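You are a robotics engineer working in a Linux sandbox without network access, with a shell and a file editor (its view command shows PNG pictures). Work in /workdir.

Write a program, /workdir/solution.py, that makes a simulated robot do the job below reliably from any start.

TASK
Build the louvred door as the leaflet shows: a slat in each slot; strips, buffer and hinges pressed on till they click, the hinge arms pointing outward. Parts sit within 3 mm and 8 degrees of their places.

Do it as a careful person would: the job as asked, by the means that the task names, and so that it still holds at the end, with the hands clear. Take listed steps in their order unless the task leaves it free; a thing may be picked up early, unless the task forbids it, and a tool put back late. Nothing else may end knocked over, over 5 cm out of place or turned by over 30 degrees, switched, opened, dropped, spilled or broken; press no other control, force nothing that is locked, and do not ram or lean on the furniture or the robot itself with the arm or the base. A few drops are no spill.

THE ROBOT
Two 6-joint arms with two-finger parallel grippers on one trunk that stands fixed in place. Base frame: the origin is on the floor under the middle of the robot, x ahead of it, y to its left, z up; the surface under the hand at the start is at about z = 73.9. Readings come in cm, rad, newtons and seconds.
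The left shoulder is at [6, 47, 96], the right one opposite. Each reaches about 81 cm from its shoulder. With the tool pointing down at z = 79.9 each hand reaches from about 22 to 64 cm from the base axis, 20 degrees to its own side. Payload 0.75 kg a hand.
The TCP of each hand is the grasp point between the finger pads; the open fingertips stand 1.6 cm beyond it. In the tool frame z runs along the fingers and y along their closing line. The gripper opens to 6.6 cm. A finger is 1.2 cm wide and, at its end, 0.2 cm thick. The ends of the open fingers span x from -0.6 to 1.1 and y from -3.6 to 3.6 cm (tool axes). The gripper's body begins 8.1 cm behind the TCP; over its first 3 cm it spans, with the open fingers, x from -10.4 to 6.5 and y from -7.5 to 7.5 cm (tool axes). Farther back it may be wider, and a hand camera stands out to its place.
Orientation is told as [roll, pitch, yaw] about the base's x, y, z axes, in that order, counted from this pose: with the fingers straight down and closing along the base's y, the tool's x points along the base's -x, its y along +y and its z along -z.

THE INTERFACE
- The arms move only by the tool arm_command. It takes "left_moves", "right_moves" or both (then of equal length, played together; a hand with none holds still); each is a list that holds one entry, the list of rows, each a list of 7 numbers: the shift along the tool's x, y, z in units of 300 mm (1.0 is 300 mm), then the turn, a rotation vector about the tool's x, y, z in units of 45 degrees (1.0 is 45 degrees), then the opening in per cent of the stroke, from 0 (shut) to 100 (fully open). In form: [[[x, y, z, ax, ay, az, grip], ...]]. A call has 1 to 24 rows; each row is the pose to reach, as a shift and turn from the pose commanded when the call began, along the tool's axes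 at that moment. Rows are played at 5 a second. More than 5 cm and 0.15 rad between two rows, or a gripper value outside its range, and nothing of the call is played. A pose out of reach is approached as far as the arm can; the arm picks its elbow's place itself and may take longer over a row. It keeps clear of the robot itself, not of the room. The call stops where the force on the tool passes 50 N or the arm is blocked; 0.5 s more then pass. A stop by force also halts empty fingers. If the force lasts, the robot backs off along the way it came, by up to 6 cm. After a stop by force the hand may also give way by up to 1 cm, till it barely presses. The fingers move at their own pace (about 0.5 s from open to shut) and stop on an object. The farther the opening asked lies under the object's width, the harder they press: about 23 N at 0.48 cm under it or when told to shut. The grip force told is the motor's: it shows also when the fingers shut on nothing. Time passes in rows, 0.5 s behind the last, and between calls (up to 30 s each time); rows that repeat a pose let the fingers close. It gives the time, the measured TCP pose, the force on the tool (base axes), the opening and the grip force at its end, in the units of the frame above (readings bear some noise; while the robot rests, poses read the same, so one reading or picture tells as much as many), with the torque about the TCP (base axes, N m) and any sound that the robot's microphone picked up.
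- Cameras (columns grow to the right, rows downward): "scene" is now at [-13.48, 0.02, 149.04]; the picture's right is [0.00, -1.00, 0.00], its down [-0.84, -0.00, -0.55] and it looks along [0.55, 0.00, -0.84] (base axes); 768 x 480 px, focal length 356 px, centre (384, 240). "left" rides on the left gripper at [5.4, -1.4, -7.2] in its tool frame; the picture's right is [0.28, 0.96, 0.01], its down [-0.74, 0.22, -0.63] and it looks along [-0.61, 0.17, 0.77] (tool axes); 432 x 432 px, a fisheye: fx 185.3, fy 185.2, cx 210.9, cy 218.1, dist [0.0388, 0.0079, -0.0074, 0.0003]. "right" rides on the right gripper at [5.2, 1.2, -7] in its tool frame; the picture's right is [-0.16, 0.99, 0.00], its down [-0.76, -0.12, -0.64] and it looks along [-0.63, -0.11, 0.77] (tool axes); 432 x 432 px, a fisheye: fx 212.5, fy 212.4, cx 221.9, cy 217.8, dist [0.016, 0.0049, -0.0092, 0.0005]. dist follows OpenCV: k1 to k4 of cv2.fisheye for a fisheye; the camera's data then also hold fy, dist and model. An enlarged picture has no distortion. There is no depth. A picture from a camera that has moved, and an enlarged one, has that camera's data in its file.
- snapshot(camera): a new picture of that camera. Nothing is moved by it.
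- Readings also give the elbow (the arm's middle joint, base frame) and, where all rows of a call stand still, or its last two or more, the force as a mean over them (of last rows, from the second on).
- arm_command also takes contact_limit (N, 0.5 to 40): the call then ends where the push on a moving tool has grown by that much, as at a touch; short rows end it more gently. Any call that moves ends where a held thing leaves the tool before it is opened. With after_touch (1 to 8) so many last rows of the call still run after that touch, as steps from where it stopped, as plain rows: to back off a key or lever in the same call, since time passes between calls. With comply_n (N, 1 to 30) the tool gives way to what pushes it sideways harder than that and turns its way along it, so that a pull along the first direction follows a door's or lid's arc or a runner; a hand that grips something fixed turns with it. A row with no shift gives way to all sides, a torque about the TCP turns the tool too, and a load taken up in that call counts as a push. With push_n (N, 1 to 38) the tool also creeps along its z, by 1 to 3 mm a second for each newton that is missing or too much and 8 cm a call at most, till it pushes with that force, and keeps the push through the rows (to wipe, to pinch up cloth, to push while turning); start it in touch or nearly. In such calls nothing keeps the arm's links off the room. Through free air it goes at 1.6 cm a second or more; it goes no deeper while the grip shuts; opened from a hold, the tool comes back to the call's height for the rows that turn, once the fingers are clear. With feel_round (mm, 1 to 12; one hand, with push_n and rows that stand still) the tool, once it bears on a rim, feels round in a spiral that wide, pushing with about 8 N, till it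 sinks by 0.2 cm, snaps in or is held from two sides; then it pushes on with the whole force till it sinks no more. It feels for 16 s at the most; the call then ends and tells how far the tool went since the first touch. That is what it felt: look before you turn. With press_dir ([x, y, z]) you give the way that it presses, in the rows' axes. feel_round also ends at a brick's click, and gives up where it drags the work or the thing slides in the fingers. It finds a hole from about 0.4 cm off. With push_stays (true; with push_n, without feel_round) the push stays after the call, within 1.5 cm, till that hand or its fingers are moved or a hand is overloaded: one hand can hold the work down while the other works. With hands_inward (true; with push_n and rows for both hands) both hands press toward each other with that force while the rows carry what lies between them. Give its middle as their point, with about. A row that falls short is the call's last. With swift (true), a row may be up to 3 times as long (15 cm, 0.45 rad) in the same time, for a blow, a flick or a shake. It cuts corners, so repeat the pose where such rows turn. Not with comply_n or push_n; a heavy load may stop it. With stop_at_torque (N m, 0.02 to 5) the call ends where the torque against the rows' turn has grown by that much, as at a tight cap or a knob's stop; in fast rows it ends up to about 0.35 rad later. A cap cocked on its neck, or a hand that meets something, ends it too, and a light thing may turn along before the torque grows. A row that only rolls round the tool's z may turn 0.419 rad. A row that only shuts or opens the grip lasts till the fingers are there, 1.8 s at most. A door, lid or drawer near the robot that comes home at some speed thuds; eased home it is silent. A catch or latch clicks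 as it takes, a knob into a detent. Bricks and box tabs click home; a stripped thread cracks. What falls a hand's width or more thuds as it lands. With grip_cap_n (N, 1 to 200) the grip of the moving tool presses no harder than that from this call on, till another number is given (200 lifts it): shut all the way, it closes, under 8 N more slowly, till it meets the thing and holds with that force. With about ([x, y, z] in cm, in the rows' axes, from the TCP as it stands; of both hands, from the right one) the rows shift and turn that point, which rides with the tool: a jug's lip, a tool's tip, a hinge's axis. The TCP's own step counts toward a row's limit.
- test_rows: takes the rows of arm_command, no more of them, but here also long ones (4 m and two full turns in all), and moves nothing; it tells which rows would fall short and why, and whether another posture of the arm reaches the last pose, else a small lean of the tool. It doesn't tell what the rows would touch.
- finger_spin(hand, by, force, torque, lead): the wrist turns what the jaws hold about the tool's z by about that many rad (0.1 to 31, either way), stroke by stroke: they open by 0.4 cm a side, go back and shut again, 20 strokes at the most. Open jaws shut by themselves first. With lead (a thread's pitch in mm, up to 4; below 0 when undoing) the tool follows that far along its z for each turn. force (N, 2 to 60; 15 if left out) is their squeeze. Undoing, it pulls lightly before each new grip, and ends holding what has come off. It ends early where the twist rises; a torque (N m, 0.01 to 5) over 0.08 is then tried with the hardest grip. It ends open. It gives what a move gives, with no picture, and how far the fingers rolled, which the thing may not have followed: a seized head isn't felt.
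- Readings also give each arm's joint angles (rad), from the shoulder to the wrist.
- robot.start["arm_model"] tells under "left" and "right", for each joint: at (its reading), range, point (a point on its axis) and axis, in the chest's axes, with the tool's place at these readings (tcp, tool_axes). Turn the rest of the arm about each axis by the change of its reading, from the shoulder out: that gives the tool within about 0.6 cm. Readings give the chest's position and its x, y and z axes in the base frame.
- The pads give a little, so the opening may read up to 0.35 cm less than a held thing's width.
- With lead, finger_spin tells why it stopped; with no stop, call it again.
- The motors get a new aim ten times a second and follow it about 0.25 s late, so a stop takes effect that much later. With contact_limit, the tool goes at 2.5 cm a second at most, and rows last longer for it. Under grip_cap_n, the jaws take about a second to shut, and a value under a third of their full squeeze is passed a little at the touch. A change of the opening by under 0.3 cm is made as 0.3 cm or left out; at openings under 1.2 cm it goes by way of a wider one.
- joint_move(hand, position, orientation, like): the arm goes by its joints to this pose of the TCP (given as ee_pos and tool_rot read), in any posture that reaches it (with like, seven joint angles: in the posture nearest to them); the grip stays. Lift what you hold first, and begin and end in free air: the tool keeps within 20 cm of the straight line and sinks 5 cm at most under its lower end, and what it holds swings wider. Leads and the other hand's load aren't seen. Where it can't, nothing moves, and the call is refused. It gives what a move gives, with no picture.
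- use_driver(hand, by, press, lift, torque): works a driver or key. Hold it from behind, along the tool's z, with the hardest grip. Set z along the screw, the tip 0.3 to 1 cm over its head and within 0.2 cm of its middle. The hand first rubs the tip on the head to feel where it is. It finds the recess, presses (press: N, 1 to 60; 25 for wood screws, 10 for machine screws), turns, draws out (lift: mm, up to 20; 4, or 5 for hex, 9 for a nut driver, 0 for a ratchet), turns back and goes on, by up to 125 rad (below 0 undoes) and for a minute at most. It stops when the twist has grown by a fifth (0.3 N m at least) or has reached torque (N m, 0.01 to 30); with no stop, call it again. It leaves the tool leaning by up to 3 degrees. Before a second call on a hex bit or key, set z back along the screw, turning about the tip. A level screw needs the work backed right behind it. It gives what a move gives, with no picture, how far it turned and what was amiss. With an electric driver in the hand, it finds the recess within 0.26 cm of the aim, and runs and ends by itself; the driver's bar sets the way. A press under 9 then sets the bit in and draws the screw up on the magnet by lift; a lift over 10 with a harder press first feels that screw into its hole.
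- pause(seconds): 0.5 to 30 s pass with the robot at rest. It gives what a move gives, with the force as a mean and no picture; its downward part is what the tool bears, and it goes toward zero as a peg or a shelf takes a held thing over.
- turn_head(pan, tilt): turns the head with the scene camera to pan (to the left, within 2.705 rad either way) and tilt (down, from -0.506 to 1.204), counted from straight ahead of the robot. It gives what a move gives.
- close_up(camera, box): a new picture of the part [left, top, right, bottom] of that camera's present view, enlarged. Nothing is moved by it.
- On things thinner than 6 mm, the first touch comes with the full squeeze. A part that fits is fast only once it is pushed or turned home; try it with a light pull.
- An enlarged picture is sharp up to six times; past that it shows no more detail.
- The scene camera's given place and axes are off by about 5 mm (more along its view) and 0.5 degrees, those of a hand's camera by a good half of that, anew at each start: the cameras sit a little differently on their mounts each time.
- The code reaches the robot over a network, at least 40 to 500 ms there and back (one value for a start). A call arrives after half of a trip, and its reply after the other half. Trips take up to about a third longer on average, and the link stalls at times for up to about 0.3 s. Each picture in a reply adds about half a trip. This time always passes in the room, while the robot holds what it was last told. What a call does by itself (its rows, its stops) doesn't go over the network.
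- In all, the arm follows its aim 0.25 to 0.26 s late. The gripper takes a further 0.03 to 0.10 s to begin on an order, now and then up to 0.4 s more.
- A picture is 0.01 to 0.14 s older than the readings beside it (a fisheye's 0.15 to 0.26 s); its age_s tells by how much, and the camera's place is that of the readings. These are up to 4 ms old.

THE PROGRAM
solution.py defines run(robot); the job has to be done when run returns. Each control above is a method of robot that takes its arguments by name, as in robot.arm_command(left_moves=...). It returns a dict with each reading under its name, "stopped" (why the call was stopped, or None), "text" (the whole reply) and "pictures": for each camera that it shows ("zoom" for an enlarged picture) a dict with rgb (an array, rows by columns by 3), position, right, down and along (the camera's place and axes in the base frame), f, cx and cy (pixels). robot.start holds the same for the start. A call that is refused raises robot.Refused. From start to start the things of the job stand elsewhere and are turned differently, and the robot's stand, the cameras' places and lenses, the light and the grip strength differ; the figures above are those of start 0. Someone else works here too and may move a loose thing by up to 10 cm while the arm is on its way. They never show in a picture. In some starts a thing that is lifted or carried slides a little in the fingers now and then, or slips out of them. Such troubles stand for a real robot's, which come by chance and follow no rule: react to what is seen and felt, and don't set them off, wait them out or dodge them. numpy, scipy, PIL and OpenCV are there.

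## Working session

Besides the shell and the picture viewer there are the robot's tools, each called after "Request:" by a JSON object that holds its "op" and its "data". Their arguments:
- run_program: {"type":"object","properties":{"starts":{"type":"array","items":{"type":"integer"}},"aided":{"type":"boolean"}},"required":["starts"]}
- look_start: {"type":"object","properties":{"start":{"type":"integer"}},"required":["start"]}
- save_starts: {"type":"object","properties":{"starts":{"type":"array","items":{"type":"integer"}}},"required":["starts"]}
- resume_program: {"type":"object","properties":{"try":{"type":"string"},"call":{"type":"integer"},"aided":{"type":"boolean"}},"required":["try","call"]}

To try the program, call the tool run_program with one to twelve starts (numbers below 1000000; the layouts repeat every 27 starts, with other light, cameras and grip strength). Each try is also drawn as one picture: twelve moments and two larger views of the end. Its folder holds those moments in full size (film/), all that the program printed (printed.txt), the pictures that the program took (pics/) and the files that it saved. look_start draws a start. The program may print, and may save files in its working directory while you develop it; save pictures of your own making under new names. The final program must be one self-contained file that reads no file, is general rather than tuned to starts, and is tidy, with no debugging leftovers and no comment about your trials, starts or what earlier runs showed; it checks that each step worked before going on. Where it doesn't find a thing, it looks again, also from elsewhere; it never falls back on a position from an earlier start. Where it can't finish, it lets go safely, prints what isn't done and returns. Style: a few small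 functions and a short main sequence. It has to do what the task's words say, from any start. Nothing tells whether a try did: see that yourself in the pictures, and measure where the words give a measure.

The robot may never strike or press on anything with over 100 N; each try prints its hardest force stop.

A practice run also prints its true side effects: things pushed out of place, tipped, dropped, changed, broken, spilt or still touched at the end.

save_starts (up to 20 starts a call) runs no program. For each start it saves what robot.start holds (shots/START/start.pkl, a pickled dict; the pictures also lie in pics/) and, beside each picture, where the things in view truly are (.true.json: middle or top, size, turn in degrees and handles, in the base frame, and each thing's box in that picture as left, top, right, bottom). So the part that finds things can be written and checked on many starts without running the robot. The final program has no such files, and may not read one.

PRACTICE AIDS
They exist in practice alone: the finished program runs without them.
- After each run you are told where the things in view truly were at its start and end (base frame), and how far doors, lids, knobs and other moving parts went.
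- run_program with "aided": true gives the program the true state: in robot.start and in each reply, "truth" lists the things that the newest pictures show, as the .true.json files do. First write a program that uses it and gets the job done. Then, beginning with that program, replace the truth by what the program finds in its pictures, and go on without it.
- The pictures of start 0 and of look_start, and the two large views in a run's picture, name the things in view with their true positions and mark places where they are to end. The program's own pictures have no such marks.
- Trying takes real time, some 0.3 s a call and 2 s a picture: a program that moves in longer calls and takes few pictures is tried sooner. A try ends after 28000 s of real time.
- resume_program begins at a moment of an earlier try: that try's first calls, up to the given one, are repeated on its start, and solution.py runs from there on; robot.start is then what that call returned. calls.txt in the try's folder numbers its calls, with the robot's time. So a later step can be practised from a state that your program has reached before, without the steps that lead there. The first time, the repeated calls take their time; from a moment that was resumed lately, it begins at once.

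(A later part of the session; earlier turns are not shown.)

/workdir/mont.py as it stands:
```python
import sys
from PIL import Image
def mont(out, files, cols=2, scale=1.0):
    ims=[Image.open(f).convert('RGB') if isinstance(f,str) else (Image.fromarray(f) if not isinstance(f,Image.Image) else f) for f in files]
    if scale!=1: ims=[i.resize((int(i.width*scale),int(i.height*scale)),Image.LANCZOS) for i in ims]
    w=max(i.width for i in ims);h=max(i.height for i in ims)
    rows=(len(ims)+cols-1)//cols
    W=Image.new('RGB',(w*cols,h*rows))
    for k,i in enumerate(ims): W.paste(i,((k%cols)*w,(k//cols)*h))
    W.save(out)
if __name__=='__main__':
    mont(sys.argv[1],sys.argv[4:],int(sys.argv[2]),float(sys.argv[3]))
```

View /workdir/v/a.png

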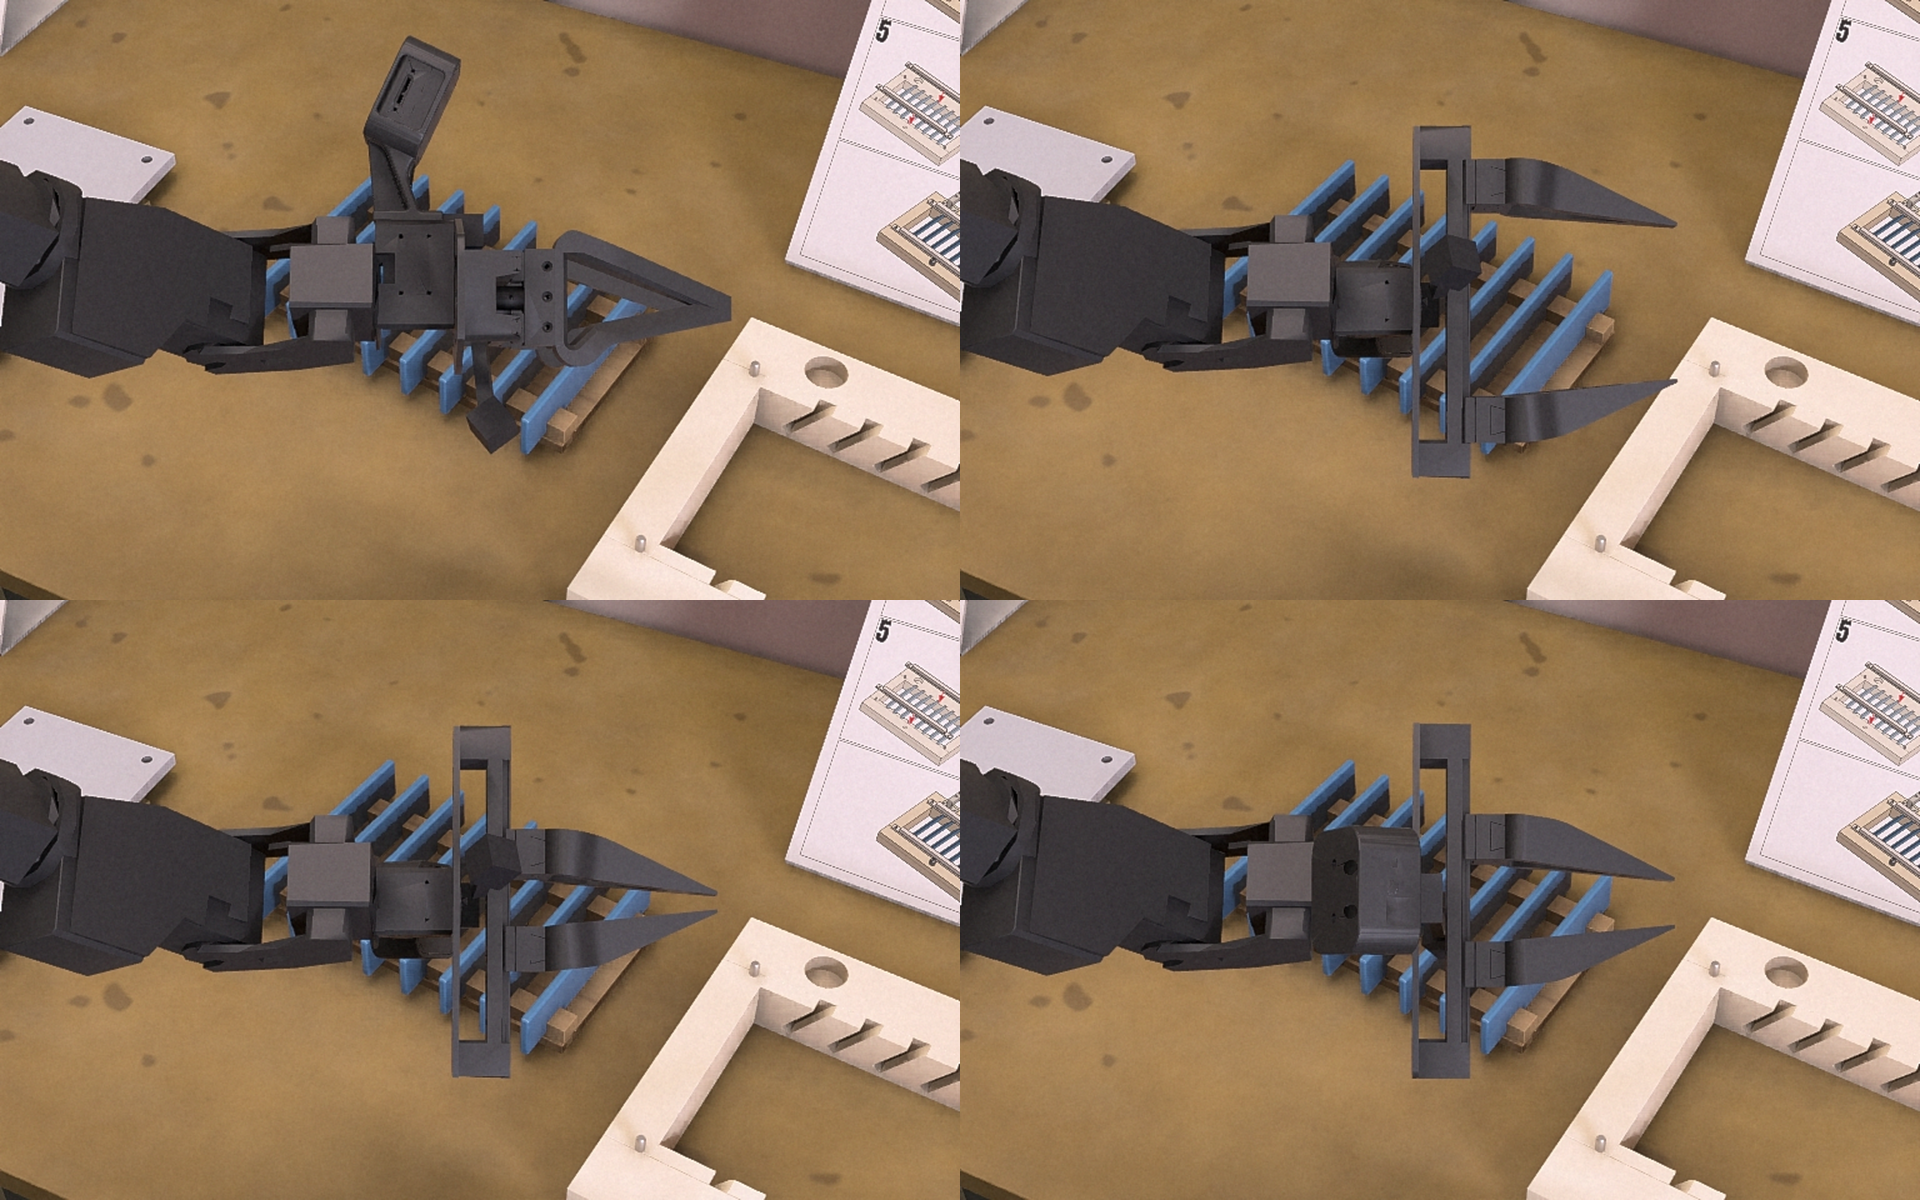

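View /workdir/v/b.png

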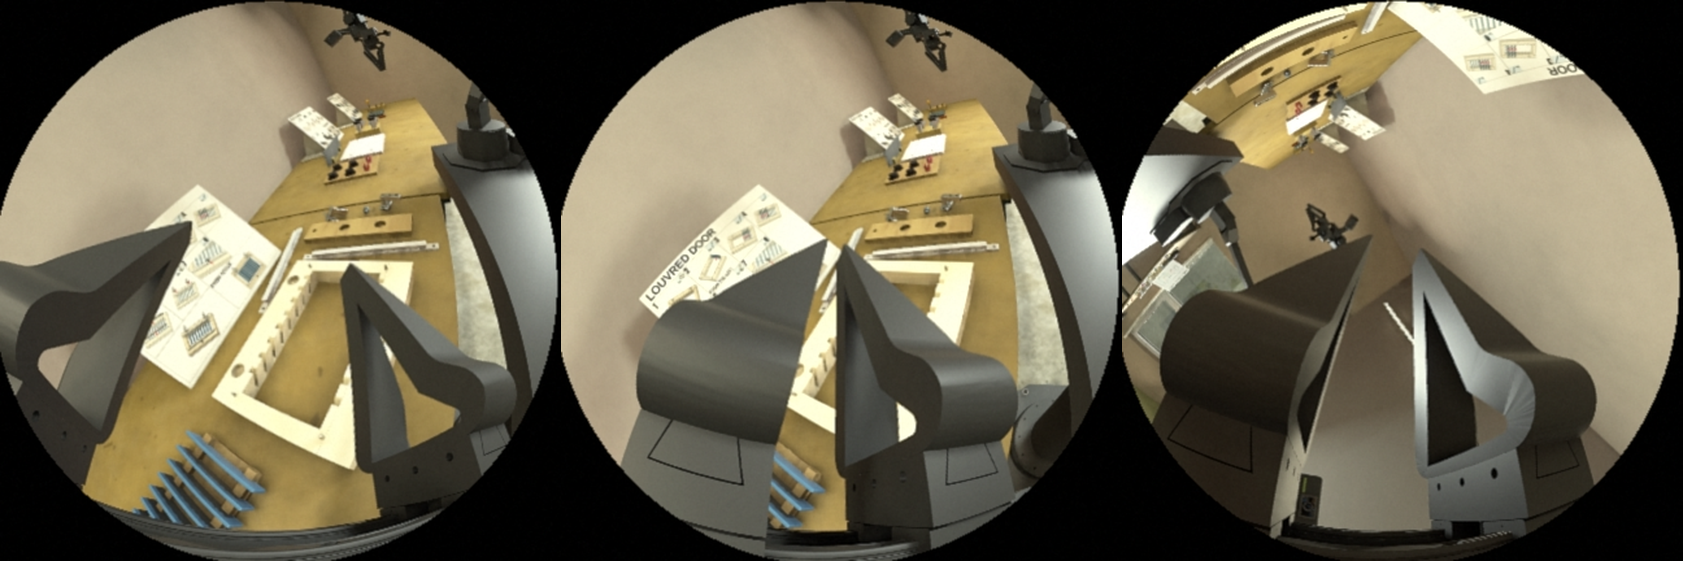

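```bash
cd /workdir
mkdir -p src; cat > src/a_geom.py <<'EOF'
"""Builds the louvred door: slats, cover strips, hinges, buffer, in the leaflet's order.

Lengths are in cm, poses are 4x4 matrices in the base frame. Things are found by fitting
edge models to the pictures, and every grasp and insertion is aimed by such a fit.
"""
import itertools

import cv2
import numpy as np
from scipy import ndimage
from scipy.spatial import ConvexHull
from scipy.spatial.transform import Rotation

X, Y, Z = np.eye(3)
DEG = np.pi / 180


class Failed(Exception):
    """A step did not work."""


# ---------------------------------------------------------------- poses

def unit(v):
    return v / (np.linalg.norm(v, axis=-1, keepdims=True) + 1e-12)


def pose(p=(0, 0, 0), R=np.eye(3)):
    T = np.eye(4)
    T[:3, :3], T[:3, 3] = R, p
    return T


def shift(x=0, y=0, z=0):
    return pose((x, y, z))


def turn(vector):
    return pose(R=cv2.Rodrigues(np.asarray(vector, float))[0])


def inv(T):
    return np.linalg.inv(T)


def apply(T, points):
    return points @ T[:3, :3].T + T[:3, 3]


def twist(T):
    """Shift and rotation vector of a pose."""
    return np.r_[T[:3, 3], Rotation.from_matrix(T[:3, :3]).as_rotvec()]


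def untwist(v):
    return pose(v[:3]) @ turn(v[3:])

EOF
cat > exp_base.py <<'EOF'
import sys; sys.path.insert(0,'/workdir')
exec(open('/workdir/src/a_geom.py').read())
import pickle,time
UP,FORE,HAND,BEND=30.594,30.0,19.97,0.1965
R0=np.diag([-1.,1,-1])
class Arm:
    def __init__(s,robot,name):
        s.robot,s.name=robot,name; s.side=1 if name=='left' else -1
        s.S=np.array(robot.start['chest position'])+robot.start['arm_model'][name]['point'][1]
        s.grip=100; s.note(robot.start); s.cmd=s.q.copy()
    def note(s,r):
        s.r=r; s.q=np.delete(r[s.name+'_joint angles'],2)*np.array([-s.side,1,1,-s.side,1,-s.side])
        s.read=pose(r[s.name+'_ee_pos'],Rotation.from_euler('xyz',r[s.name+'_tool_rot']).as_matrix()@R0)
    def fk(s,q):
        return pose(s.S)@turn(Z*q[0])@turn(Y*(q[1]+BEND))@shift(z=UP)@turn(Y*(q[2]-BEND))@shift(z=FORE)@turn(Z*q[3])@turn(Y*q[4])@turn(Z*q[5])@shift(z=HAND)
    def ik(s,T):
        w=T[:3,3]-HAND*T[:3,2]-s.S; D=np.linalg.norm(w)
        if D>UP+FORE-.3: return None
        a=np.arctan2(w[1],w[0]); c=np.arccos((D*D-UP*UP-FORE*FORE)/(2*UP*FORE))
        b=np.arccos(w[2]/D)-np.arctan2(FORE*np.sin(c),UP+FORE*np.cos(c))
        M=(turn(Z*a)@turn(Y*(b+c)))[:3,:3].T@T[:3,:3]
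        q=np.array([a,b-BEND,c+BEND,np.arctan2(M[1,2],M[0,2]),np.arccos(M[2,2]),np.arctan2(M[2,1],-M[2,0])])
        if q[1]>1.2 or q[2]>3 or not .25<q[4]<2.15 or abs(q[5])>3 or abs(q[3])>2.6: return None
        return q
    def path(s,*qs,rate=1.0):
        out=[];a=s.cmd
        for b in qs:
            n=1
            while True:
                L=[a+(b-a)*k/n for k in range(n+1)];F=[s.fk(q) for q in L]
                d=np.array([twist(inv(u)@v) for u,v in zip(F,F[1:])])
                if np.linalg.norm(d[:,:3],axis=1).max()<4.8*rate and np.linalg.norm(d[:,3:],axis=1).max()<.145*rate: break
                n+=1
            out+=L[1:];a=b
        return out
    def play(s,qs,**kw):
        for i in range(0,len(qs),24):
            B=inv(s.fk(s.cmd))
            rows=[[float(v) for v in twist(B@s.fk(q))/np.repeat([30,np.pi/4],3)]+[s.grip] for q in qs[i:i+24]]
            r=s.robot.arm_command(**{s.name+'_moves':[rows]},**kw); s.note(r)
            if r['stopped']:
                print('stopped',r['stopped'])
                L=[s.cmd]+list(qs[i:i+24]); C=[u+(v-u)*t for u,v in zip(L,L[1:]) for t in np.linspace(0,1,21)]
                s.cmd=min(C,key=lambda q:np.linalg.norm(s.fk(q)[:3,3]-s.read[:3,3])); return r
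            s.cmd=qs[i:i+24][-1]
        return r
    def go(s,*qs,rate=1.0,**kw): return s.play(s.path(*qs,rate=rate),**kw)
def proj(c,P):
    d=np.atleast_2d(P)-c['position']; z=d@c['along']
    return np.c_[c['cx']+c['f']*(d@c['right'])/z,c['cy']+c['f']*(d@c['down'])/z]
def zoom(robot,c,P,pad=0):
    uv=proj(c,P);lo,hi=uv.min(0)-pad,uv.max(0)+pad;m=(lo+hi)/2
    h=max((hi-lo)[0]/1.6,(hi-lo)[1],80)/2; half=np.array([1.6*h,h]); m=np.clip(m,half,[768,480]-half)
    return robot.close_up(camera='scene',box=[int(round(v)) for v in np.r_[m-half,m+half]])['pictures']['zoom']
EOF
cat > solution.py <<'EOF'
exec(open('/workdir/exp_base.py').read())
def run(robot):
    t0=time.time(); print('t0',t0)
    L,R=Arm(robot,'left'),Arm(robot,'right')
    D={'start':robot.start}
    park={}
    for A in (L,R):
        park[A]=A.ik(pose((24,54*A.side,110),R0)); A.go(park[A])
    robot.turn_head(pan=0,tilt=0.88)
    r=robot.snapshot(camera='scene'); c=r['pictures']['scene']; D['scene']=c; D['truth']=tr=r['truth']
    D['tiles']=[zoom(robot,c,np.array([[x,y+dy,z] for x in(19,80) for dy in(-24,24) for z in (74,78)])) for y in(-45,0,45)]
    D['parts']=[]
    for t in tr:
        if t['name'] in('door frame','door hinge','door buffer','cover strip'):
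            T=pose(t['centre'])@turn(Z*t['yaw']*DEG)
            P=apply(T,np.array(list(itertools.product(*[(-s/2,s/2) for s in t['size']]))))
            D['parts'].append((t,zoom(robot,c,P,4)))
    F=[t for t in tr if t['name']=='door frame'][0]
    rng=np.random.default_rng(int(F['centre'][0]*100))
    D['hand']=[]
    for A in (L,R):
        A.go(A.ik(pose((32,15*A.side,104),R0)))
        n=0
        while n<10:
            p=np.array(F['centre'])+[rng.uniform(-12,6),A.side*rng.uniform(-5,20),0]; p[2]=rng.uniform(88,96)
            T=pose(p)@turn(np.r_[rng.uniform(-.55,.55,2),0])@turn(Z*rng.uniform(-2,2))@pose(R=R0)
            q=A.ik(T)
            if q is None or np.abs(q-A.cmd).max()>2: continue
            qs=A.path(q)
            if min(A.fk(x)[2,3] for x in qs)<87 or max(apply(A.fk(x),np.array([[0,0,0],[-11,0,-12],[0,0,-20]]))[:,0].max() for x in qs)>58: continue
            A.grip=int(rng.choice([100,100,60,30,10]))
            A.play(qs+[q]*2); n+=1
            D['hand'].append(dict(name=A.name,q=A.q,cmd=A.cmd,prev=qs[0],read=A.read,fk=A.fk(A.q),width=A.r[A.name+'_width'],pic=robot.snapshot(camera=A.name)['pictures'][A.name]))
        A.grip=100; A.go(A.ik(pose((32,15*A.side,104),R0)),park[A])
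    pickle.dump(D,open('data.pkl','wb'))
    print('took',time.time()-t0)
EOF
```

```text
(no output)
```

Request:
{"op": "run_program", "data": {"starts": [0,1,11], "aided": true}}

```text
start 0: the program ran to its end; ended at 100 s after 57 calls; force stops 0; side effects: none; picture: runs/007_start0/film.png
truly, at the start (base frame, cm): door frame middle [45.3, -2.9, 76.2], turned -101.0 degrees; louvre slat middle [59.4, 41.8, 76.4], turned 0.0 degrees; louvre slat middle [58.7, 38.8, 76.4], turned 0.0 degrees; louvre slat middle [58.0, 35.8, 76.4], turned 0.0 degrees; louvre slat middle [57.3, 32.8, 76.4], turned 0.0 degrees; louvre slat middle [56.6, 29.8, 76.4], turned 0.0 degrees; louvre slat middle [56.0, 26.7, 76.4], turned 0.0 degrees; louvre slat middle [55.3, 23.7, 76.4], turned 0.0 degrees; louvre slat middle [54.6, 20.7, 76.4], turned 0.0 degrees; cover strip middle [39.6, -25.6, 74.7], turned -4.0 degrees; cover strip middle [60.8, -25.3, 74.7], turned -90.0 degrees; door hinge middle [49.0, -43.2, 75.3], turned 126.0 degrees; door hinge middle [33.1, -43.4, 76.0], turned 67.0 degrees; door buffer middle [40.3, -43.6, 74.7], turned -177.0 degrees; hinge holder middle [42.4, -34.7, 74.8], turned -97.0 degrees; slat rack middle [57.0, 31.3, 74.9], turned -103.0 degrees
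truly, at the end (base frame, cm): door frame middle [45.3, -2.9, 76.2], turned -101.0 degrees; louvre slat middle [59.4, 41.8, 76.4], turned 0.0 degrees; louvre slat middle [58.7, 38.8, 76.4], turned 0.0 degrees; louvre slat middle [58.0, 35.8, 76.4], turned 0.0 degrees; louvre slat middle [57.3, 32.8, 76.4], turned 0.0 degrees; louvre slat middle [56.6, 29.8, 76.4], turned 0.0 degrees; louvre slat middle [56.0, 26.7, 76.4], turned 0.0 degrees; louvre slat middle [55.3, 23.7, 76.4], turned 0.0 degrees; louvre slat middle [54.6, 20.7, 76.4], turned 0.0 degrees; cover strip middle [39.6, -25.6, 74.7], turned -4.0 degrees; cover strip middle [60.8, -25.3, 74.7], turned -90.0 degrees; door hinge middle [49.0, -43.2, 75.3], turned 126.0 degrees; door hinge middle [33.1, -43.4, 76.0], turned 67.0 degrees; door buffer middle [40.3, -43.6, 74.7], turned -177.0 degrees; corner post middle [37.6, 80.3, 82.2], turned -96.0 degrees; plinth clip middle [40.4, -73.9, 76.1], turned -95.0 degrees
t0 1799106231.019804
took 61.79232573509216

start 1: the program ran to its end; ended at 95 s after 57 calls; force stops 0; side effects: none; picture: runs/007_start1/film.png
truly, at the start (base frame, cm): door frame middle [39.7, 12.3, 76.3], turned 0.0 degrees; louvre slat middle [37.9, 53.0, 76.5], turned 100.0 degrees; louvre slat middle [38.4, 50.1, 76.5], turned 100.0 degrees; louvre slat middle [38.9, 47.2, 76.5], turned 100.0 degrees; louvre slat middle [39.5, 44.3, 76.5], turned 100.0 degrees; louvre slat middle [40.0, 41.4, 76.5], turned 100.0 degrees; louvre slat middle [40.5, 38.4, 76.5], turned 100.0 degrees; louvre slat middle [41.0, 35.5, 76.5], turned 100.0 degrees; louvre slat middle [41.5, 32.6, 76.5], turned 100.0 degrees; cover strip middle [43.2, -12.5, 74.9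], turned 0.0 degrees; cover strip middle [41.2, -34.8, 74.9], turned -178.0 degrees; door hinge middle [70.3, -20.5, 76.2], turned -125.0 degrees; door hinge middle [50.4, -5.0, 75.5], turned -58.0 degrees; door buffer middle [35.3, -3.2, 74.9], turned 112.0 degrees; slat rack middle [39.7, 42.8, 75.1], turned -80.0 degrees; hinge holder middle [40.9, -28.7, 75.0], turned -87.0 degrees
truly, at the end (base frame, cm): door frame middle [39.7, 12.3, 76.3], turned 0.0 degrees; louvre slat middle [37.9, 53.0, 76.5], turned 100.0 degrees; louvre slat middle [38.4, 50.1, 76.5], turned 100.0 degrees; louvre slat middle [38.9, 47.2, 76.5], turned 100.0 degrees; louvre slat middle [39.5, 44.3, 76.5], turned 100.0 degrees; louvre slat middle [40.0, 41.4, 76.5], turned 100.0 degrees; louvre slat middle [40.5, 38.4, 76.5], turned 100.0 degrees; louvre slat middle [41.0, 35.5, 76.5], turned 100.0 degrees; louvre slat middle [41.5, 32.6, 76.5], turned 100.0 degrees; cover strip middle [43.2, -12.5, 74.9], turned 0.0 degrees; cover strip middle [41.2, -34.8, 74.9], turned -178.0 degrees; door hinge middle [70.3, -20.5, 76.2], turned -125.0 degrees; door hinge middle [50.4, -5.0, 75.5], turned -58.0 degrees; door buffer middle [35.3, -3.2, 74.9], turned 112.0 degrees; slat rack middle [39.7, 42.8, 75.1], turned -80.0 degrees; cupboard top middle [38.1, 70.5, 77.5], turned 171.0 degrees
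t0 1799106230.7928782
took 59.710747718811035

start 11: the program ran to its end; ended at 87 s after 58 calls; force stops 0; side effects: none; picture: runs/007_start11/film.png
truly, at the start (base frame, cm): door frame middle [40.0, 1.6, 75.6], turned -93.0 degrees; louvre slat middle [43.0, 47.3, 75.8], turned 67.0 degrees; louvre slat middle [41.9, 44.6, 75.8], turned 67.0 degrees; louvre slat middle [40.7, 41.8, 75.8], turned 67.0 degrees; louvre slat middle [39.5, 39.0, 75.8], turned 67.0 degrees; louvre slat middle [38.4, 36.3, 75.8], turned 67.0 degrees; louvre slat middle [37.2, 33.5, 75.8], turned 67.0 degrees; louvre slat middle [36.0, 30.7, 75.8], turned 67.0 degrees; louvre slat middle [34.9, 28.0, 75.8], turned 67.0 degrees; cover strip middle [44.7, -19.3, 74.2], turned 2.0 degrees; cover strip middle [51.7, -24.4, 74.2], turned -176.0 degrees; door hinge middle [37.5, -38.5, 75.4], turned -63.0 degrees; door hinge middle [63.3, -35.1, 75.4], turned -147.0 degrees; door buffer middle [24.5, -21.9, 74.2], turned -125.0 degrees; slat rack middle [38.9, 37.6, 74.4], turned -113.0 degrees; hinge holder middle [39.7, -32.8, 74.2], turned -90.0 degrees
truly, at the end (base frame, cm): door frame middle [40.0, 1.6, 75.6], turned -93.0 degrees; louvre slat middle [43.0, 47.3, 75.8], turned 67.0 degrees; louvre slat middle [41.9, 44.6, 75.8], turned 67.0 degrees; louvre slat middle [40.7, 41.8, 75.8], turned 67.0 degrees; louvre slat middle [39.5, 39.0, 75.8], turned 67.0 degrees; louvre slat middle [38.4, 36.3, 75.8], turned 67.0 degrees; louvre slat middle [37.2, 33.5, 75.8], turned 67.0 degrees; louvre slat middle [36.0, 30.7, 75.8], turned 67.0 degrees; louvre slat middle [34.9, 28.0, 75.8], turned 67.0 degrees; cover strip middle [44.7, -19.3,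 74.2], turned 2.0 degrees; cover strip middle [51.7, -24.4, 74.2], turned -176.0 degrees; door hinge middle [37.5, -38.5, 75.4], turned -63.0 degrees; door hinge middle [63.3, -35.1, 75.4], turned -147.0 degrees; door buffer middle [24.5, -21.9, 74.2], turned -125.0 degrees; cupboard top middle [41.0, 70.6, 76.6], turned 173.0 degrees; slat rack middle [38.9, 37.6, 74.4], turned -113.0 degrees
t0 1799106232.2854948
took 56.21812963485718
```

```bash
cd /workdir; df -h . | tail -1; du -sh runs/007_start0; python3 -c "
exec(open('exp_base.py').read())
from mont import mont
np.set_printoptions(precision=3,suppress=True,linewidth=160)
D=pickle.load(open('runs/007_start11/data.pkl','rb'))
for h in D['hand']: print(h['name'],twist(inv(h['fk'])@h['read']),h['cmd']-h['q'],np.sign(h['cmd']-h['prev']).astype(int))
mont('v/a.png',[h['pic']['rgb'] for h in D['hand'][4:16:2]],3,1)
ims=[]
for s in (1,11):
    D=pickle.load(open(f'runs/007_start{s}/data.pkl','rb'))
    for t,p in D['parts']:
        if t['name'] in ('door hinge','door buffer'):
            u,v=proj(p,np.array(t['centre']))[0].astype(int); ims.append(p['rgb'][v-100:v+100,u-100:u+100])
mont('v/b.png',ims,3,2.2)
"
```

```text
/dev/vda        252G  1.6G   80G   2% /
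40M	runs/007_start0
left [ 0.012 -0.042  0.023  0.001 -0.001  0.001] [-0.004  0.006  0.012  0.002 -0.011  0.002] [-1  1  1  1 -1  1]
left [ 0.004  0.009  0.012 -0.    -0.001 -0.   ] [ 0.003 -0.01   0.003 -0.006 -0.     0.002] [ 1 -1  1 -1 -1  1]
left [ 0.032  0.021  0.083 -0.    -0.    -0.   ] [-0.005  0.003 -0.001 -0.    -0.001 -0.006] [-1  1 -1  1  1 -1]
left [ 0.011  0.052 -0.02  -0.    -0.001 -0.   ] [-0.001  0.002  0.003 -0.    -0.003 -0.002] [ 1  1 -1 -1  1 -1]
left [ 0.013 -0.017  0.006  0.     0.001 -0.001] [-0.002 -0.015  0.002 -0.001 -0.005  0.006] [-1 -1  1  1 -1  1]
left [ 0.046  0.006  0.049 -0.001 -0.     0.   ] [ 0.001  0.006 -0.008 -0.011  0.001 -0.003] [-1  1 -1 -1  1 -1]
left [-0.006  0.023  0.04  -0.002  0.001 -0.002] [ 0.004 -0.018  0.007 -0.009  0.003  0.005] [ 1 -1  1 -1  1  1]
left [-0.024  0.041 -0.01  -0.001 -0.001 -0.   ] [ 0.002  0.005 -0.003 -0.005  0.003 -0.002] [ 1  1 -1 -1  1 -1]
left [ 0.047 -0.044 -0.034  0.001 -0.002  0.001] [ 0.001 -0.007  0.018 -0.011 -0.018  0.012] [ 1  1 -1 -1 -1  1]
left [-0.032  0.002  0.008  0.    -0.001 -0.002] [ 0.001 -0.01   0.006 -0.006 -0.011  0.01 ] [-1 -1  1  1 -1  1]
right [ 0.028  0.018  0.009 -0.    -0.     0.001] [-0.002  0.012 -0.011 -0.006  0.    -0.   ] [-1  1 -1 -1 -1 -1]
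right [-0.025  0.026 -0.068 -0.001 -0.003 -0.001] [ 0.001 -0.025  0.012  0.006 -0.011 -0.   ] [ 1 -1  1  1 -1  1]
right [ 0.008 -0.041  0.019  0.001 -0.001  0.   ] [-0.     0.007 -0.005  0.001 -0.002  0.003] [ 1  1 -1 -1  1  1]
right [-0.039 -0.039  0.052  0.001 -0.002 -0.   ] [-0.005 -0.019  0.004  0.     0.008 -0.003] [ 1 -1  1 -1  1  1]
right [ 0.008  0.004 -0.041 -0.001 -0.002  0.   ] [ 0.003  0.007 -0.001  0.    -0.001 -0.003] [-1  1 -1  1 -1 -1]
right [ 0.014 -0.066 -0.02  -0.    -0.001  0.001] [-0.003 -0.014  0.012 -0.002 -0.005 -0.002] [-1 -1  1 -1 -1 -1]
right [ 0.05  -0.02   0.031  0.     0.     0.001] [ 0.001  0.011 -0.011  0.004  0.003 -0.004] [ 1  1 -1 -1  1  1]
right [ 0.036  0.009 -0.026  0.002 -0.002  0.002] [-0.001  0.009 -0.007  0.003  0.004  0.002] [-1  1 -1  1  1 -1]
right [ 0.051  0.02   0.035 -0.     0.     0.002] [-0.001 -0.012  0.004  0.005 -0.001 -0.004] [-1 -1  1  1 -1 -1]
right [ 0.007 -0.009 -0.009  0.002  0.     0.   ] [ 0.001  0.008 -0.004 -0.001  0.002  0.006] [ 1  1 -1 -1  1  1]
```

View /workdir/v/a.png

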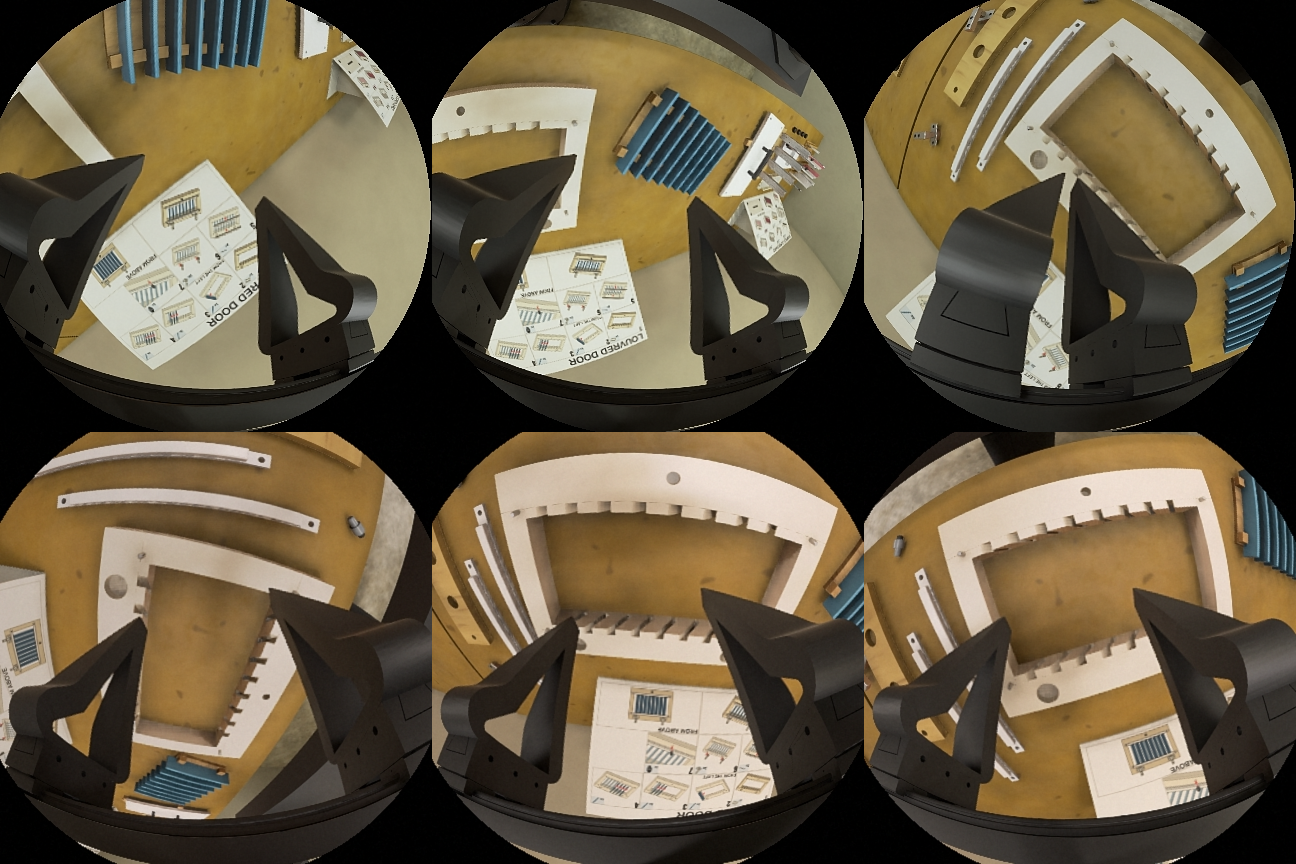

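View /workdir/v/b.png

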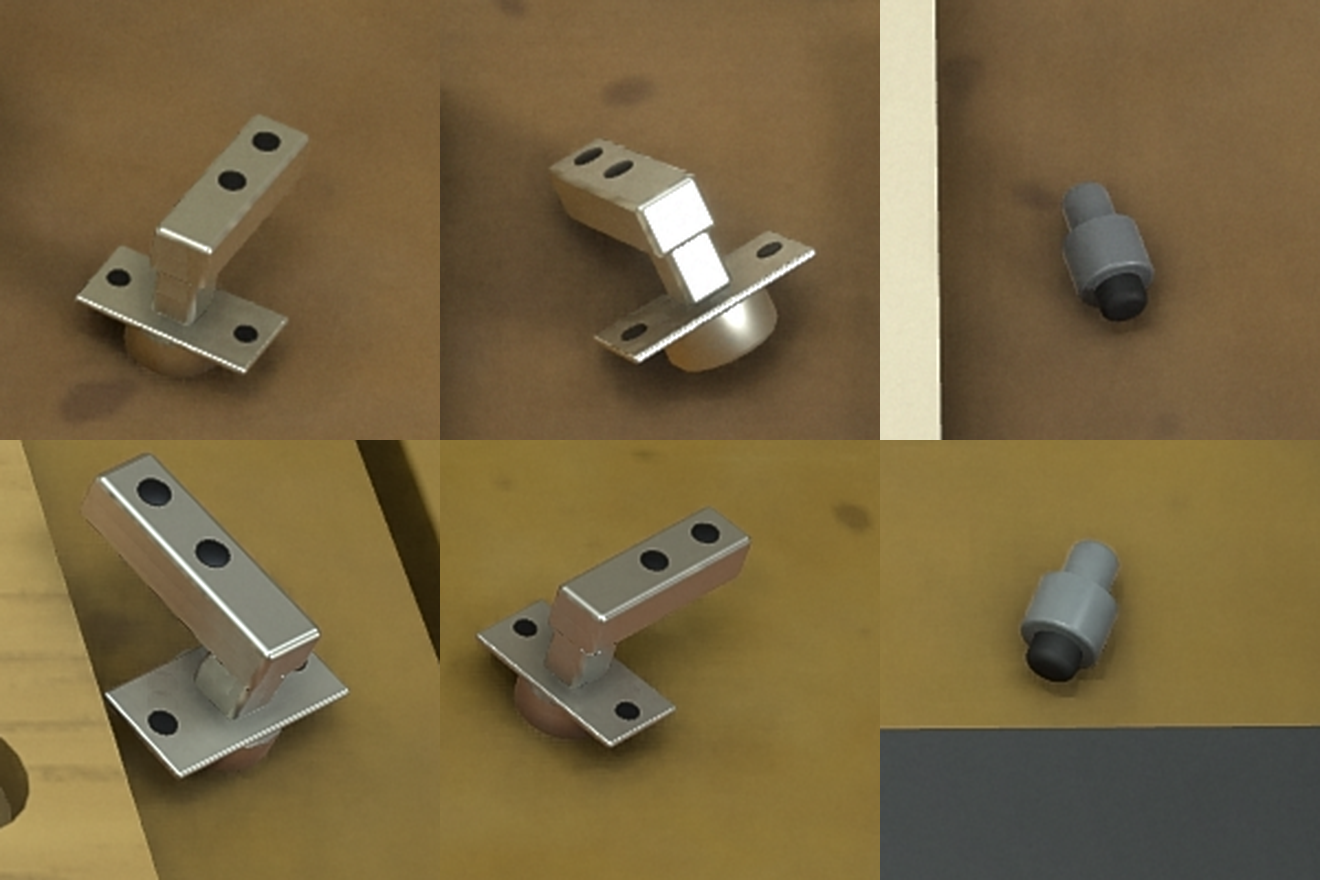

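```bash
cd /workdir; cat > src/b_vision.py <<'EOF'

# ---------------------------------------------------------------- edge models

class Shape:
    """Sample points on the edges of a thing, and the convex solids that it fills.

    A sample holds its place, the edge's direction, the normals of the two faces that meet
    there, the radius that the edge is rounded by, and whether it shows inside the outline too.
    """

    def __init__(self, step=0.3):
        self.step, self.samples, self.solids, self.corners = step, np.zeros((0, 14)), [], []

    def line(self, a, b, n1, n2, radius=0.0, crease=True):
        a, b = np.asarray(a, float), np.asarray(b, float)
        count = max(1, round(np.linalg.norm(b - a) / self.step))
        places = a + np.outer((np.arange(count) + 0.5) / count, b - a)
        rest = np.tile(np.r_[unit(b - a), n1, n2, radius, crease], (count, 1))
        self.samples = np.r_[self.samples, np.c_[places, rest]]

    def outline(self, points, normal=Z):
        """Lines drawn on a face."""
        for a, b in zip(points, points[1:]):
            self.line(a, b, normal, normal)

    def solid(self, points, radius=0.0):
        planes = np.unique(ConvexHull(points).equations.round(3), axis=0)
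        self.solids.append(planes - [0, 0, 0, radius])
        self.corners.append(np.asarray(points))

    def prism(self, foot, top, radius=0.0, creases=(True, True, True)):
        """The solid between two rings; creases: for foot, sides and top (None: no edges)."""
        both = np.r_[foot, top]
        self.solid(both, radius)
        up = unit(np.cross(top[1] - top[0], top[2] - top[1]))
        up = up * np.sign(up @ (top[0] - foot[0]))
        sides = unit(np.cross(np.roll(foot, -1, 0) - foot, top - foot))
        sides *= np.sign(np.sum(sides * (foot - both.mean(0)), 1))[:, None]
        for i in range(len(foot)):
            edges = ((foot[i - 1], foot[i], -up), (foot[i], top[i], sides[i]), (top[i - 1], top[i], up))
            for (a, b, normal), crease in zip(edges, creases):
                if crease is not None:
                    self.line(a, b, normal, sides[i - 1], radius, crease)

    def box(self, xs, ys, zs, radius=0.0, creases=(True, True, True)):
        xs, ys, zs = ((lo + radius, hi - radius) for lo, hi in (xs, ys, zs))
        self.prism(rectangle(xs, ys, zs[0]), rectangle(xs, ys, zs[1]), radius, creases)


def rectangle(xs, ys, z):
    return np.array([(xs[0], ys[0], z), (xs[1], ys[0], z), (xs[1], ys[1], z), (xs[0], ys[1], z)], float)


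def ring(x, y, z, radius, count=20, closed=False):
    a = np.arange(count + closed) * 2 * np.pi / count
    return np.c_[np.cos(a), np.sin(a), 0 * a] * radius / np.cos(np.pi / count) + [x, y, z]


def hidden(points, scene):
    """Which points (camera frame) lie behind one of the scene's (shape, pose in the camera frame)."""
    out = np.zeros(len(points), bool)
    end = 1 - 0.25 / np.linalg.norm(points, axis=1)
    for shape, T in scene:
        back = inv(T)
        rays = points @ back[:3, :3].T
        for planes in shape.solids:
            rate = rays @ planes[:, :3].T + 1e-9
            at = -(planes @ back[:, 3] + 0.03) / rate
            enter = np.where(rate < 0, at, 0).max(1).clip(0)
            out |= enter < np.minimum(np.where(rate > 0, at, 1).min(1), end)
    return out


# ---------------------------------------------------------------- pictures

class View:
    """A picture with its camera model and its edges."""

    def __init__(self, picture):
        self.rgb = picture["rgb"]
        self.told = pose(picture["position"], Rotation.from_matrix(
            np.c_[picture["right"], picture["down"], picture["along"]]).as_matrix())
        self.f = np.array([picture["f"], picture.get("fy", picture["f"])])
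        self.centre = np.array([picture["cx"], picture["cy"]]) - 0.5
        self.dist = picture.get("dist")
        self.size = np.array(self.rgb.shape[1::-1])
        self.tone = cv2.GaussianBlur(np.log(self.rgb.astype(np.float32) + 40), (0, 0), 0.8)
        self._distances = None

    def project(self, P):
        if self.dist is None:
            return P[..., :2] / P[..., 2:].clip(1e-3) * self.f + self.centre
        r = np.linalg.norm(P[..., :2], axis=-1, keepdims=True) + 1e-9
        a = np.arctan2(r, P[..., 2:]).clip(0, 1.4)
        return P[..., :2] / r * a * np.polyval(np.r_[self.dist[::-1], 1], a * a) * self.f + self.centre

    def shows(self, uv, margin=6):
        inside = np.all((uv > margin) & (uv < self.size - 1 - margin), axis=-1)
        if self.dist is None:
            return inside
        return inside & (np.linalg.norm(uv - self.centre, axis=-1) < self.size[0] / 2 - margin)

    def read(self, image, uv):
        uv = uv.astype(np.float32)
        return cv2.remap(image, uv[..., 0], uv[..., 1], cv2.INTER_LINEAR, borderMode=cv2.BORDER_REPLICATE)

    def edge_distance(self, uv, normals):
        """Pixels from each place to the nearest edge that runs about the same way."""
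        if self._distances is None:
            gx, gy = (cv2.Sobel(self.tone, cv2.CV_32F, *d) * 125 for d in ((1, 0), (0, 1)))
            edges = cv2.Canny(gx.astype(np.int16), gy.astype(np.int16), 14, 28, L2gradient=True) > 0
            way = np.arctan2(2 * (gx * gy).sum(2), (gx * gx - gy * gy).sum(2))
            self._distances = np.array([cv2.distanceTransform(
                (~(edges & (np.cos(way - k * np.pi / 4) > 0.72))).astype(np.uint8), cv2.DIST_L2, 3) for k in range(8)])
        way = np.round(np.arctan2(normals[..., 1], normals[..., 0]) * 8 / np.pi).astype(int) % 8
        ij = np.round(uv).astype(int).clip(0, self.size - 1)
        return self._distances[way, ij[..., 1], ij[..., 0]].clip(0, 100)

    def edge_offset(self, uv, normals, reach):
        """Pixels along each normal to the likeliest edge, and how clear that edge is (0 to 1)."""
        steps = np.arange(-np.ceil(reach) - 2, np.ceil(reach) + 3)
        lines = uv[:, None] + steps[:, None] * normals[:, None]
        along = normals[:, None, ::-1] * [1, -1]
        tones = sum(self.read(self.tone, lines + k * along) for k in (-1.5, 0, 1.5)) / 3
        g = np.sqrt(np.mean((tones[:, 2:] - tones[:, :-2]) ** 2, 2)) / 2
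        a, b, c = g[:, :-2], g[:, 1:-1], g[:, 2:]
        offsets = steps[2:-2] + (c - a) / (2 * (2 * b - a - c).clip(1e-6))
        clear = ((b > a) & (b >= c)) * ((b - 0.006) / (b + 0.015)).clip(0)
        best = np.arange(len(uv)), np.argmax(clear * np.exp(-(steps[2:-2] / reach) ** 2), 1)
        return offsets[best].clip(-99, 99), clear[best]

    def edges(self, shape, T, scene=()):
        """Places and directions (shape's frame) of the edges seen when it lies at T in the camera frame."""
        P, along, n1, n2, radius, crease = np.split(shape.samples, [3, 6, 9, 12, 13], 1)
        eye = unit(inv(T)[:3, 3] - P)
        f1, f2 = np.sum(n1 * eye, 1), np.sum(n2 * eye, 1)
        rim = f1 * f2 < 0
        out = unit(np.cross(along, eye))
        out *= np.sign(np.sum(out * (n1 + n2), 1))[:, None]
        P = P + radius * np.where(rim[:, None], out, unit(n1 + n2))
        seen = rim | ((np.minimum(f1, f2) > 0) & (np.maximum(f1, f2) > 0.15) & (crease[:, 0] > 0))
        seen &= self.shows(self.project(apply(T, P))) & (np.abs(np.sum(along * eye, 1)) < 0.96)
        seen[seen] = ~hidden(apply(T, P[seen]), scene or [(shape, T)])
        return P[seen], along[seen]

    def place(self, T, P, along):
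        """Pixels and pixel normals of edge samples."""
        uv = self.project(apply(T, P))
        return uv, unit(self.project(apply(T, P + 0.01 * along)) - uv)[:, ::-1] * [1, -1]


class Fit:
    """Fits numbers x to pictures; each is expected at zero within its sigma.

    scenes(x) gives for each view a list of (shape, pose in the camera frame).
    """

    def __init__(self, views, scenes, sigma):
        self.views, self.scenes, self.sigma = views, scenes, np.asarray(sigma, float)
        self.x = np.zeros(len(self.sigma))

    def linearise(self):
        """For each shape seen: its key, the view, pixels, normals, and how the pixels move per sigma."""
        nudged = [self.scenes(self.x + 1e-3 * step) for step in np.diag(self.sigma)]
        for i, (view, scene) in enumerate(zip(self.views, self.scenes(self.x))):
            for j, (shape, T) in enumerate(scene):
                P, along = view.edges(shape, T, scene) if len(shape.samples) else ([], [])
                if len(P):
                    uv, normals = view.place(T, P, along)
                    moved = view.project(np.array([apply(other[i][j][1], P) for other in nudged]))
                    yield (i, j), view, uv, normals, (moved - uv) * 1e3

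    def search(self, spread=1.2, rounds=7, count=1200):
        """A coarse random search that narrows down on the best match."""
        rng = np.random.default_rng(0)
        terms = [(view, uv[::k], normals[::k], slope[:, ::k])
                 for _, view, uv, normals, slope in self.linearise() for k in [len(uv) // 120 + 1]]
        tries = spread * rng.standard_normal((count, len(self.x)))
        for tolerance in np.geomspace(5, 1.5, rounds):
            score = -0.5 * np.sum((tries + self.x / self.sigma) ** 2, 1)
            for view, uv, normals, slope in terms:
                d = view.edge_distance(uv + np.tensordot(tries, slope, 1), normals)
                score += np.sum(1 / (1 + (d / tolerance) ** 2), 1)
            elite = tries[np.argsort(-score)[:count // 20]]
            a, b, c = elite[rng.integers(len(elite), size=(3, count))]
            tries = np.r_[elite, a + (b - c) * rng.uniform(0.1, 0.6, (count, 1))]
        self.x = self.x + elite[0] * self.sigma
        return self

    def refine(self, reaches=(5, 3, 2, 1.5)):
        """Least squares on the nearest edges; then seen and found count the samples by (view, shape)."""
        for reach in reaches:
            terms = [(key, np.einsum("knd,nd->nk", slope, normals), *view.edge_offset(uv, normals, reach))
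                     for key, view, uv, normals, slope in self.linearise()]
            step = np.zeros(len(self.x))
            for tolerance in reach * np.array([1, 0.7, 0.5, 0.35, 0.35]):
                H, g = np.eye(len(step)), -self.x / self.sigma
                for _, J, offset, clear in terms:
                    w = clear / (1 + ((offset - J @ step) / tolerance) ** 2) / (0.5 + tolerance) ** 2
                    H, g = H + (J.T * w) @ J, g + (J.T * w) @ offset
                step = np.linalg.solve(H, g)
            self.x = self.x + step * self.sigma
        self.spread = inv(H) * np.outer(self.sigma, self.sigma)
        self.seen = {key: len(J) for key, J, _, _ in terms}
        self.found = {key: np.sum((clear > 0.15) * np.exp(-((offset - J @ step) / 1.2) ** 2))
                      for key, J, offset, clear in terms}
        self.score = sum(self.found.values()) - np.sum((self.x / self.sigma) ** 2)
        return self

    def match(self, index, view=None):
        """The share of a shape's visible edges that the pictures bear out."""
        keys = [key for key in self.seen if key[1] == index and view in (None, key[0])]
        return sum(self.found[key] for key in keys) / (sum(self.seen[key] for key in keys) + 3)

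EOF
cat > dev.py <<'EOF'
import sys,pickle,time,glob,json,os
sys.path.insert(0,'/workdir')
for _f in sorted(glob.glob('/workdir/src/*.py')): exec(compile(open(_f).read(),_f,'exec'))
from mont import mont
np.set_printoptions(precision=3,suppress=True,linewidth=170)
def draw(view,scene,k=2,crop=None,pad=25,cols=((255,0,0),(0,255,0),(255,0,255),(0,255,255),(255,255,0))):
    im=cv2.resize(view.rgb,None,fx=k,fy=k,interpolation=cv2.INTER_CUBIC); box=None
    for j,(sh,T) in enumerate(scene):
        if not len(sh.samples): continue
        P,al=view.edges(sh,T,scene)
        if not len(P): continue
        uv,n=view.place(T,P,al)
        for p in (uv+.5)*k-.5: cv2.circle(im,(int(p[0]*16),int(p[1]*16)),12,cols[j%5],-1,cv2.LINE_AA,4)
        if crop==j: box=(np.r_[uv.min(0)-pad,uv.max(0)+pad].clip(0)*k).astype(int)
    return im if box is None else im[box[1]:box[3],box[0]:box[2]]
def scaled(s): return np.diag([s,s,s,1.])
def rectify(view,T,xs,ys,res=40,grid=1.0):
    gx,gy=np.meshgrid(np.arange(xs[0],xs[1],1/res),np.arange(ys[1],ys[0],-1/res))
    im=view.read(view.rgb,view.project(apply(T,np.dstack([gx,gy,0*gx])))).copy()
    if grid:
        for x in np.arange(np.ceil(xs[0]),xs[1],grid):
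            u=int(round((x-xs[0])*res)); cv2.putText(im,'%g'%x,(u-5,12),0,.38,(255,0,0),1)
            for y in np.arange(np.ceil(ys[0]),ys[1],grid):
                v=int(round((ys[1]-y)*res)); cv2.drawMarker(im,(u,v),(255,0,0),cv2.MARKER_CROSS,4)
                if x==np.ceil(xs[0]): cv2.putText(im,'%g'%y,(0,v-2),0,.38,(255,0,0),1)
    return im
EOF
cat > t1.py <<'EOF'
from dev import *
D=pickle.load(open('runs/007_start11/data.pkl','rb'))
t,p=D['parts'][0]; v=View(p)
sh=Shape(); sh.box((-16.5,16.5),(-12.3,12.3),(-3.4,0))
T0=shift(t['centre'][0],t['centre'][1],t['foot_top_z'][0]+3.4)@turn(Z*t['yaw']*DEG)
sc=lambda x:[[(sh,inv(v.told)@T0@untwist(x))]]
t0=time.time();F=Fit([v],sc,[.7,.7,.7,.01,.01,.01]).search().refine();print(F.x,F.match(0),time.time()-t0)
T=sc(F.x)[0][0][1]
a=rectify(v,T,(-17.5,17.5),(-13,13),44)
b=rectify(v,T@shift(y=7.0)@turn(X*np.pi/2),(-17.5,17.5),(-4,1.5),44)
mont('v/a.png',[np.r_[a,b]],1)
EOF
python3 t1.py
```

```text
[-0.524  1.009 -0.181  0.007 -0.002 -0.001] 0.9382165700442521 0.07898449897766113
```

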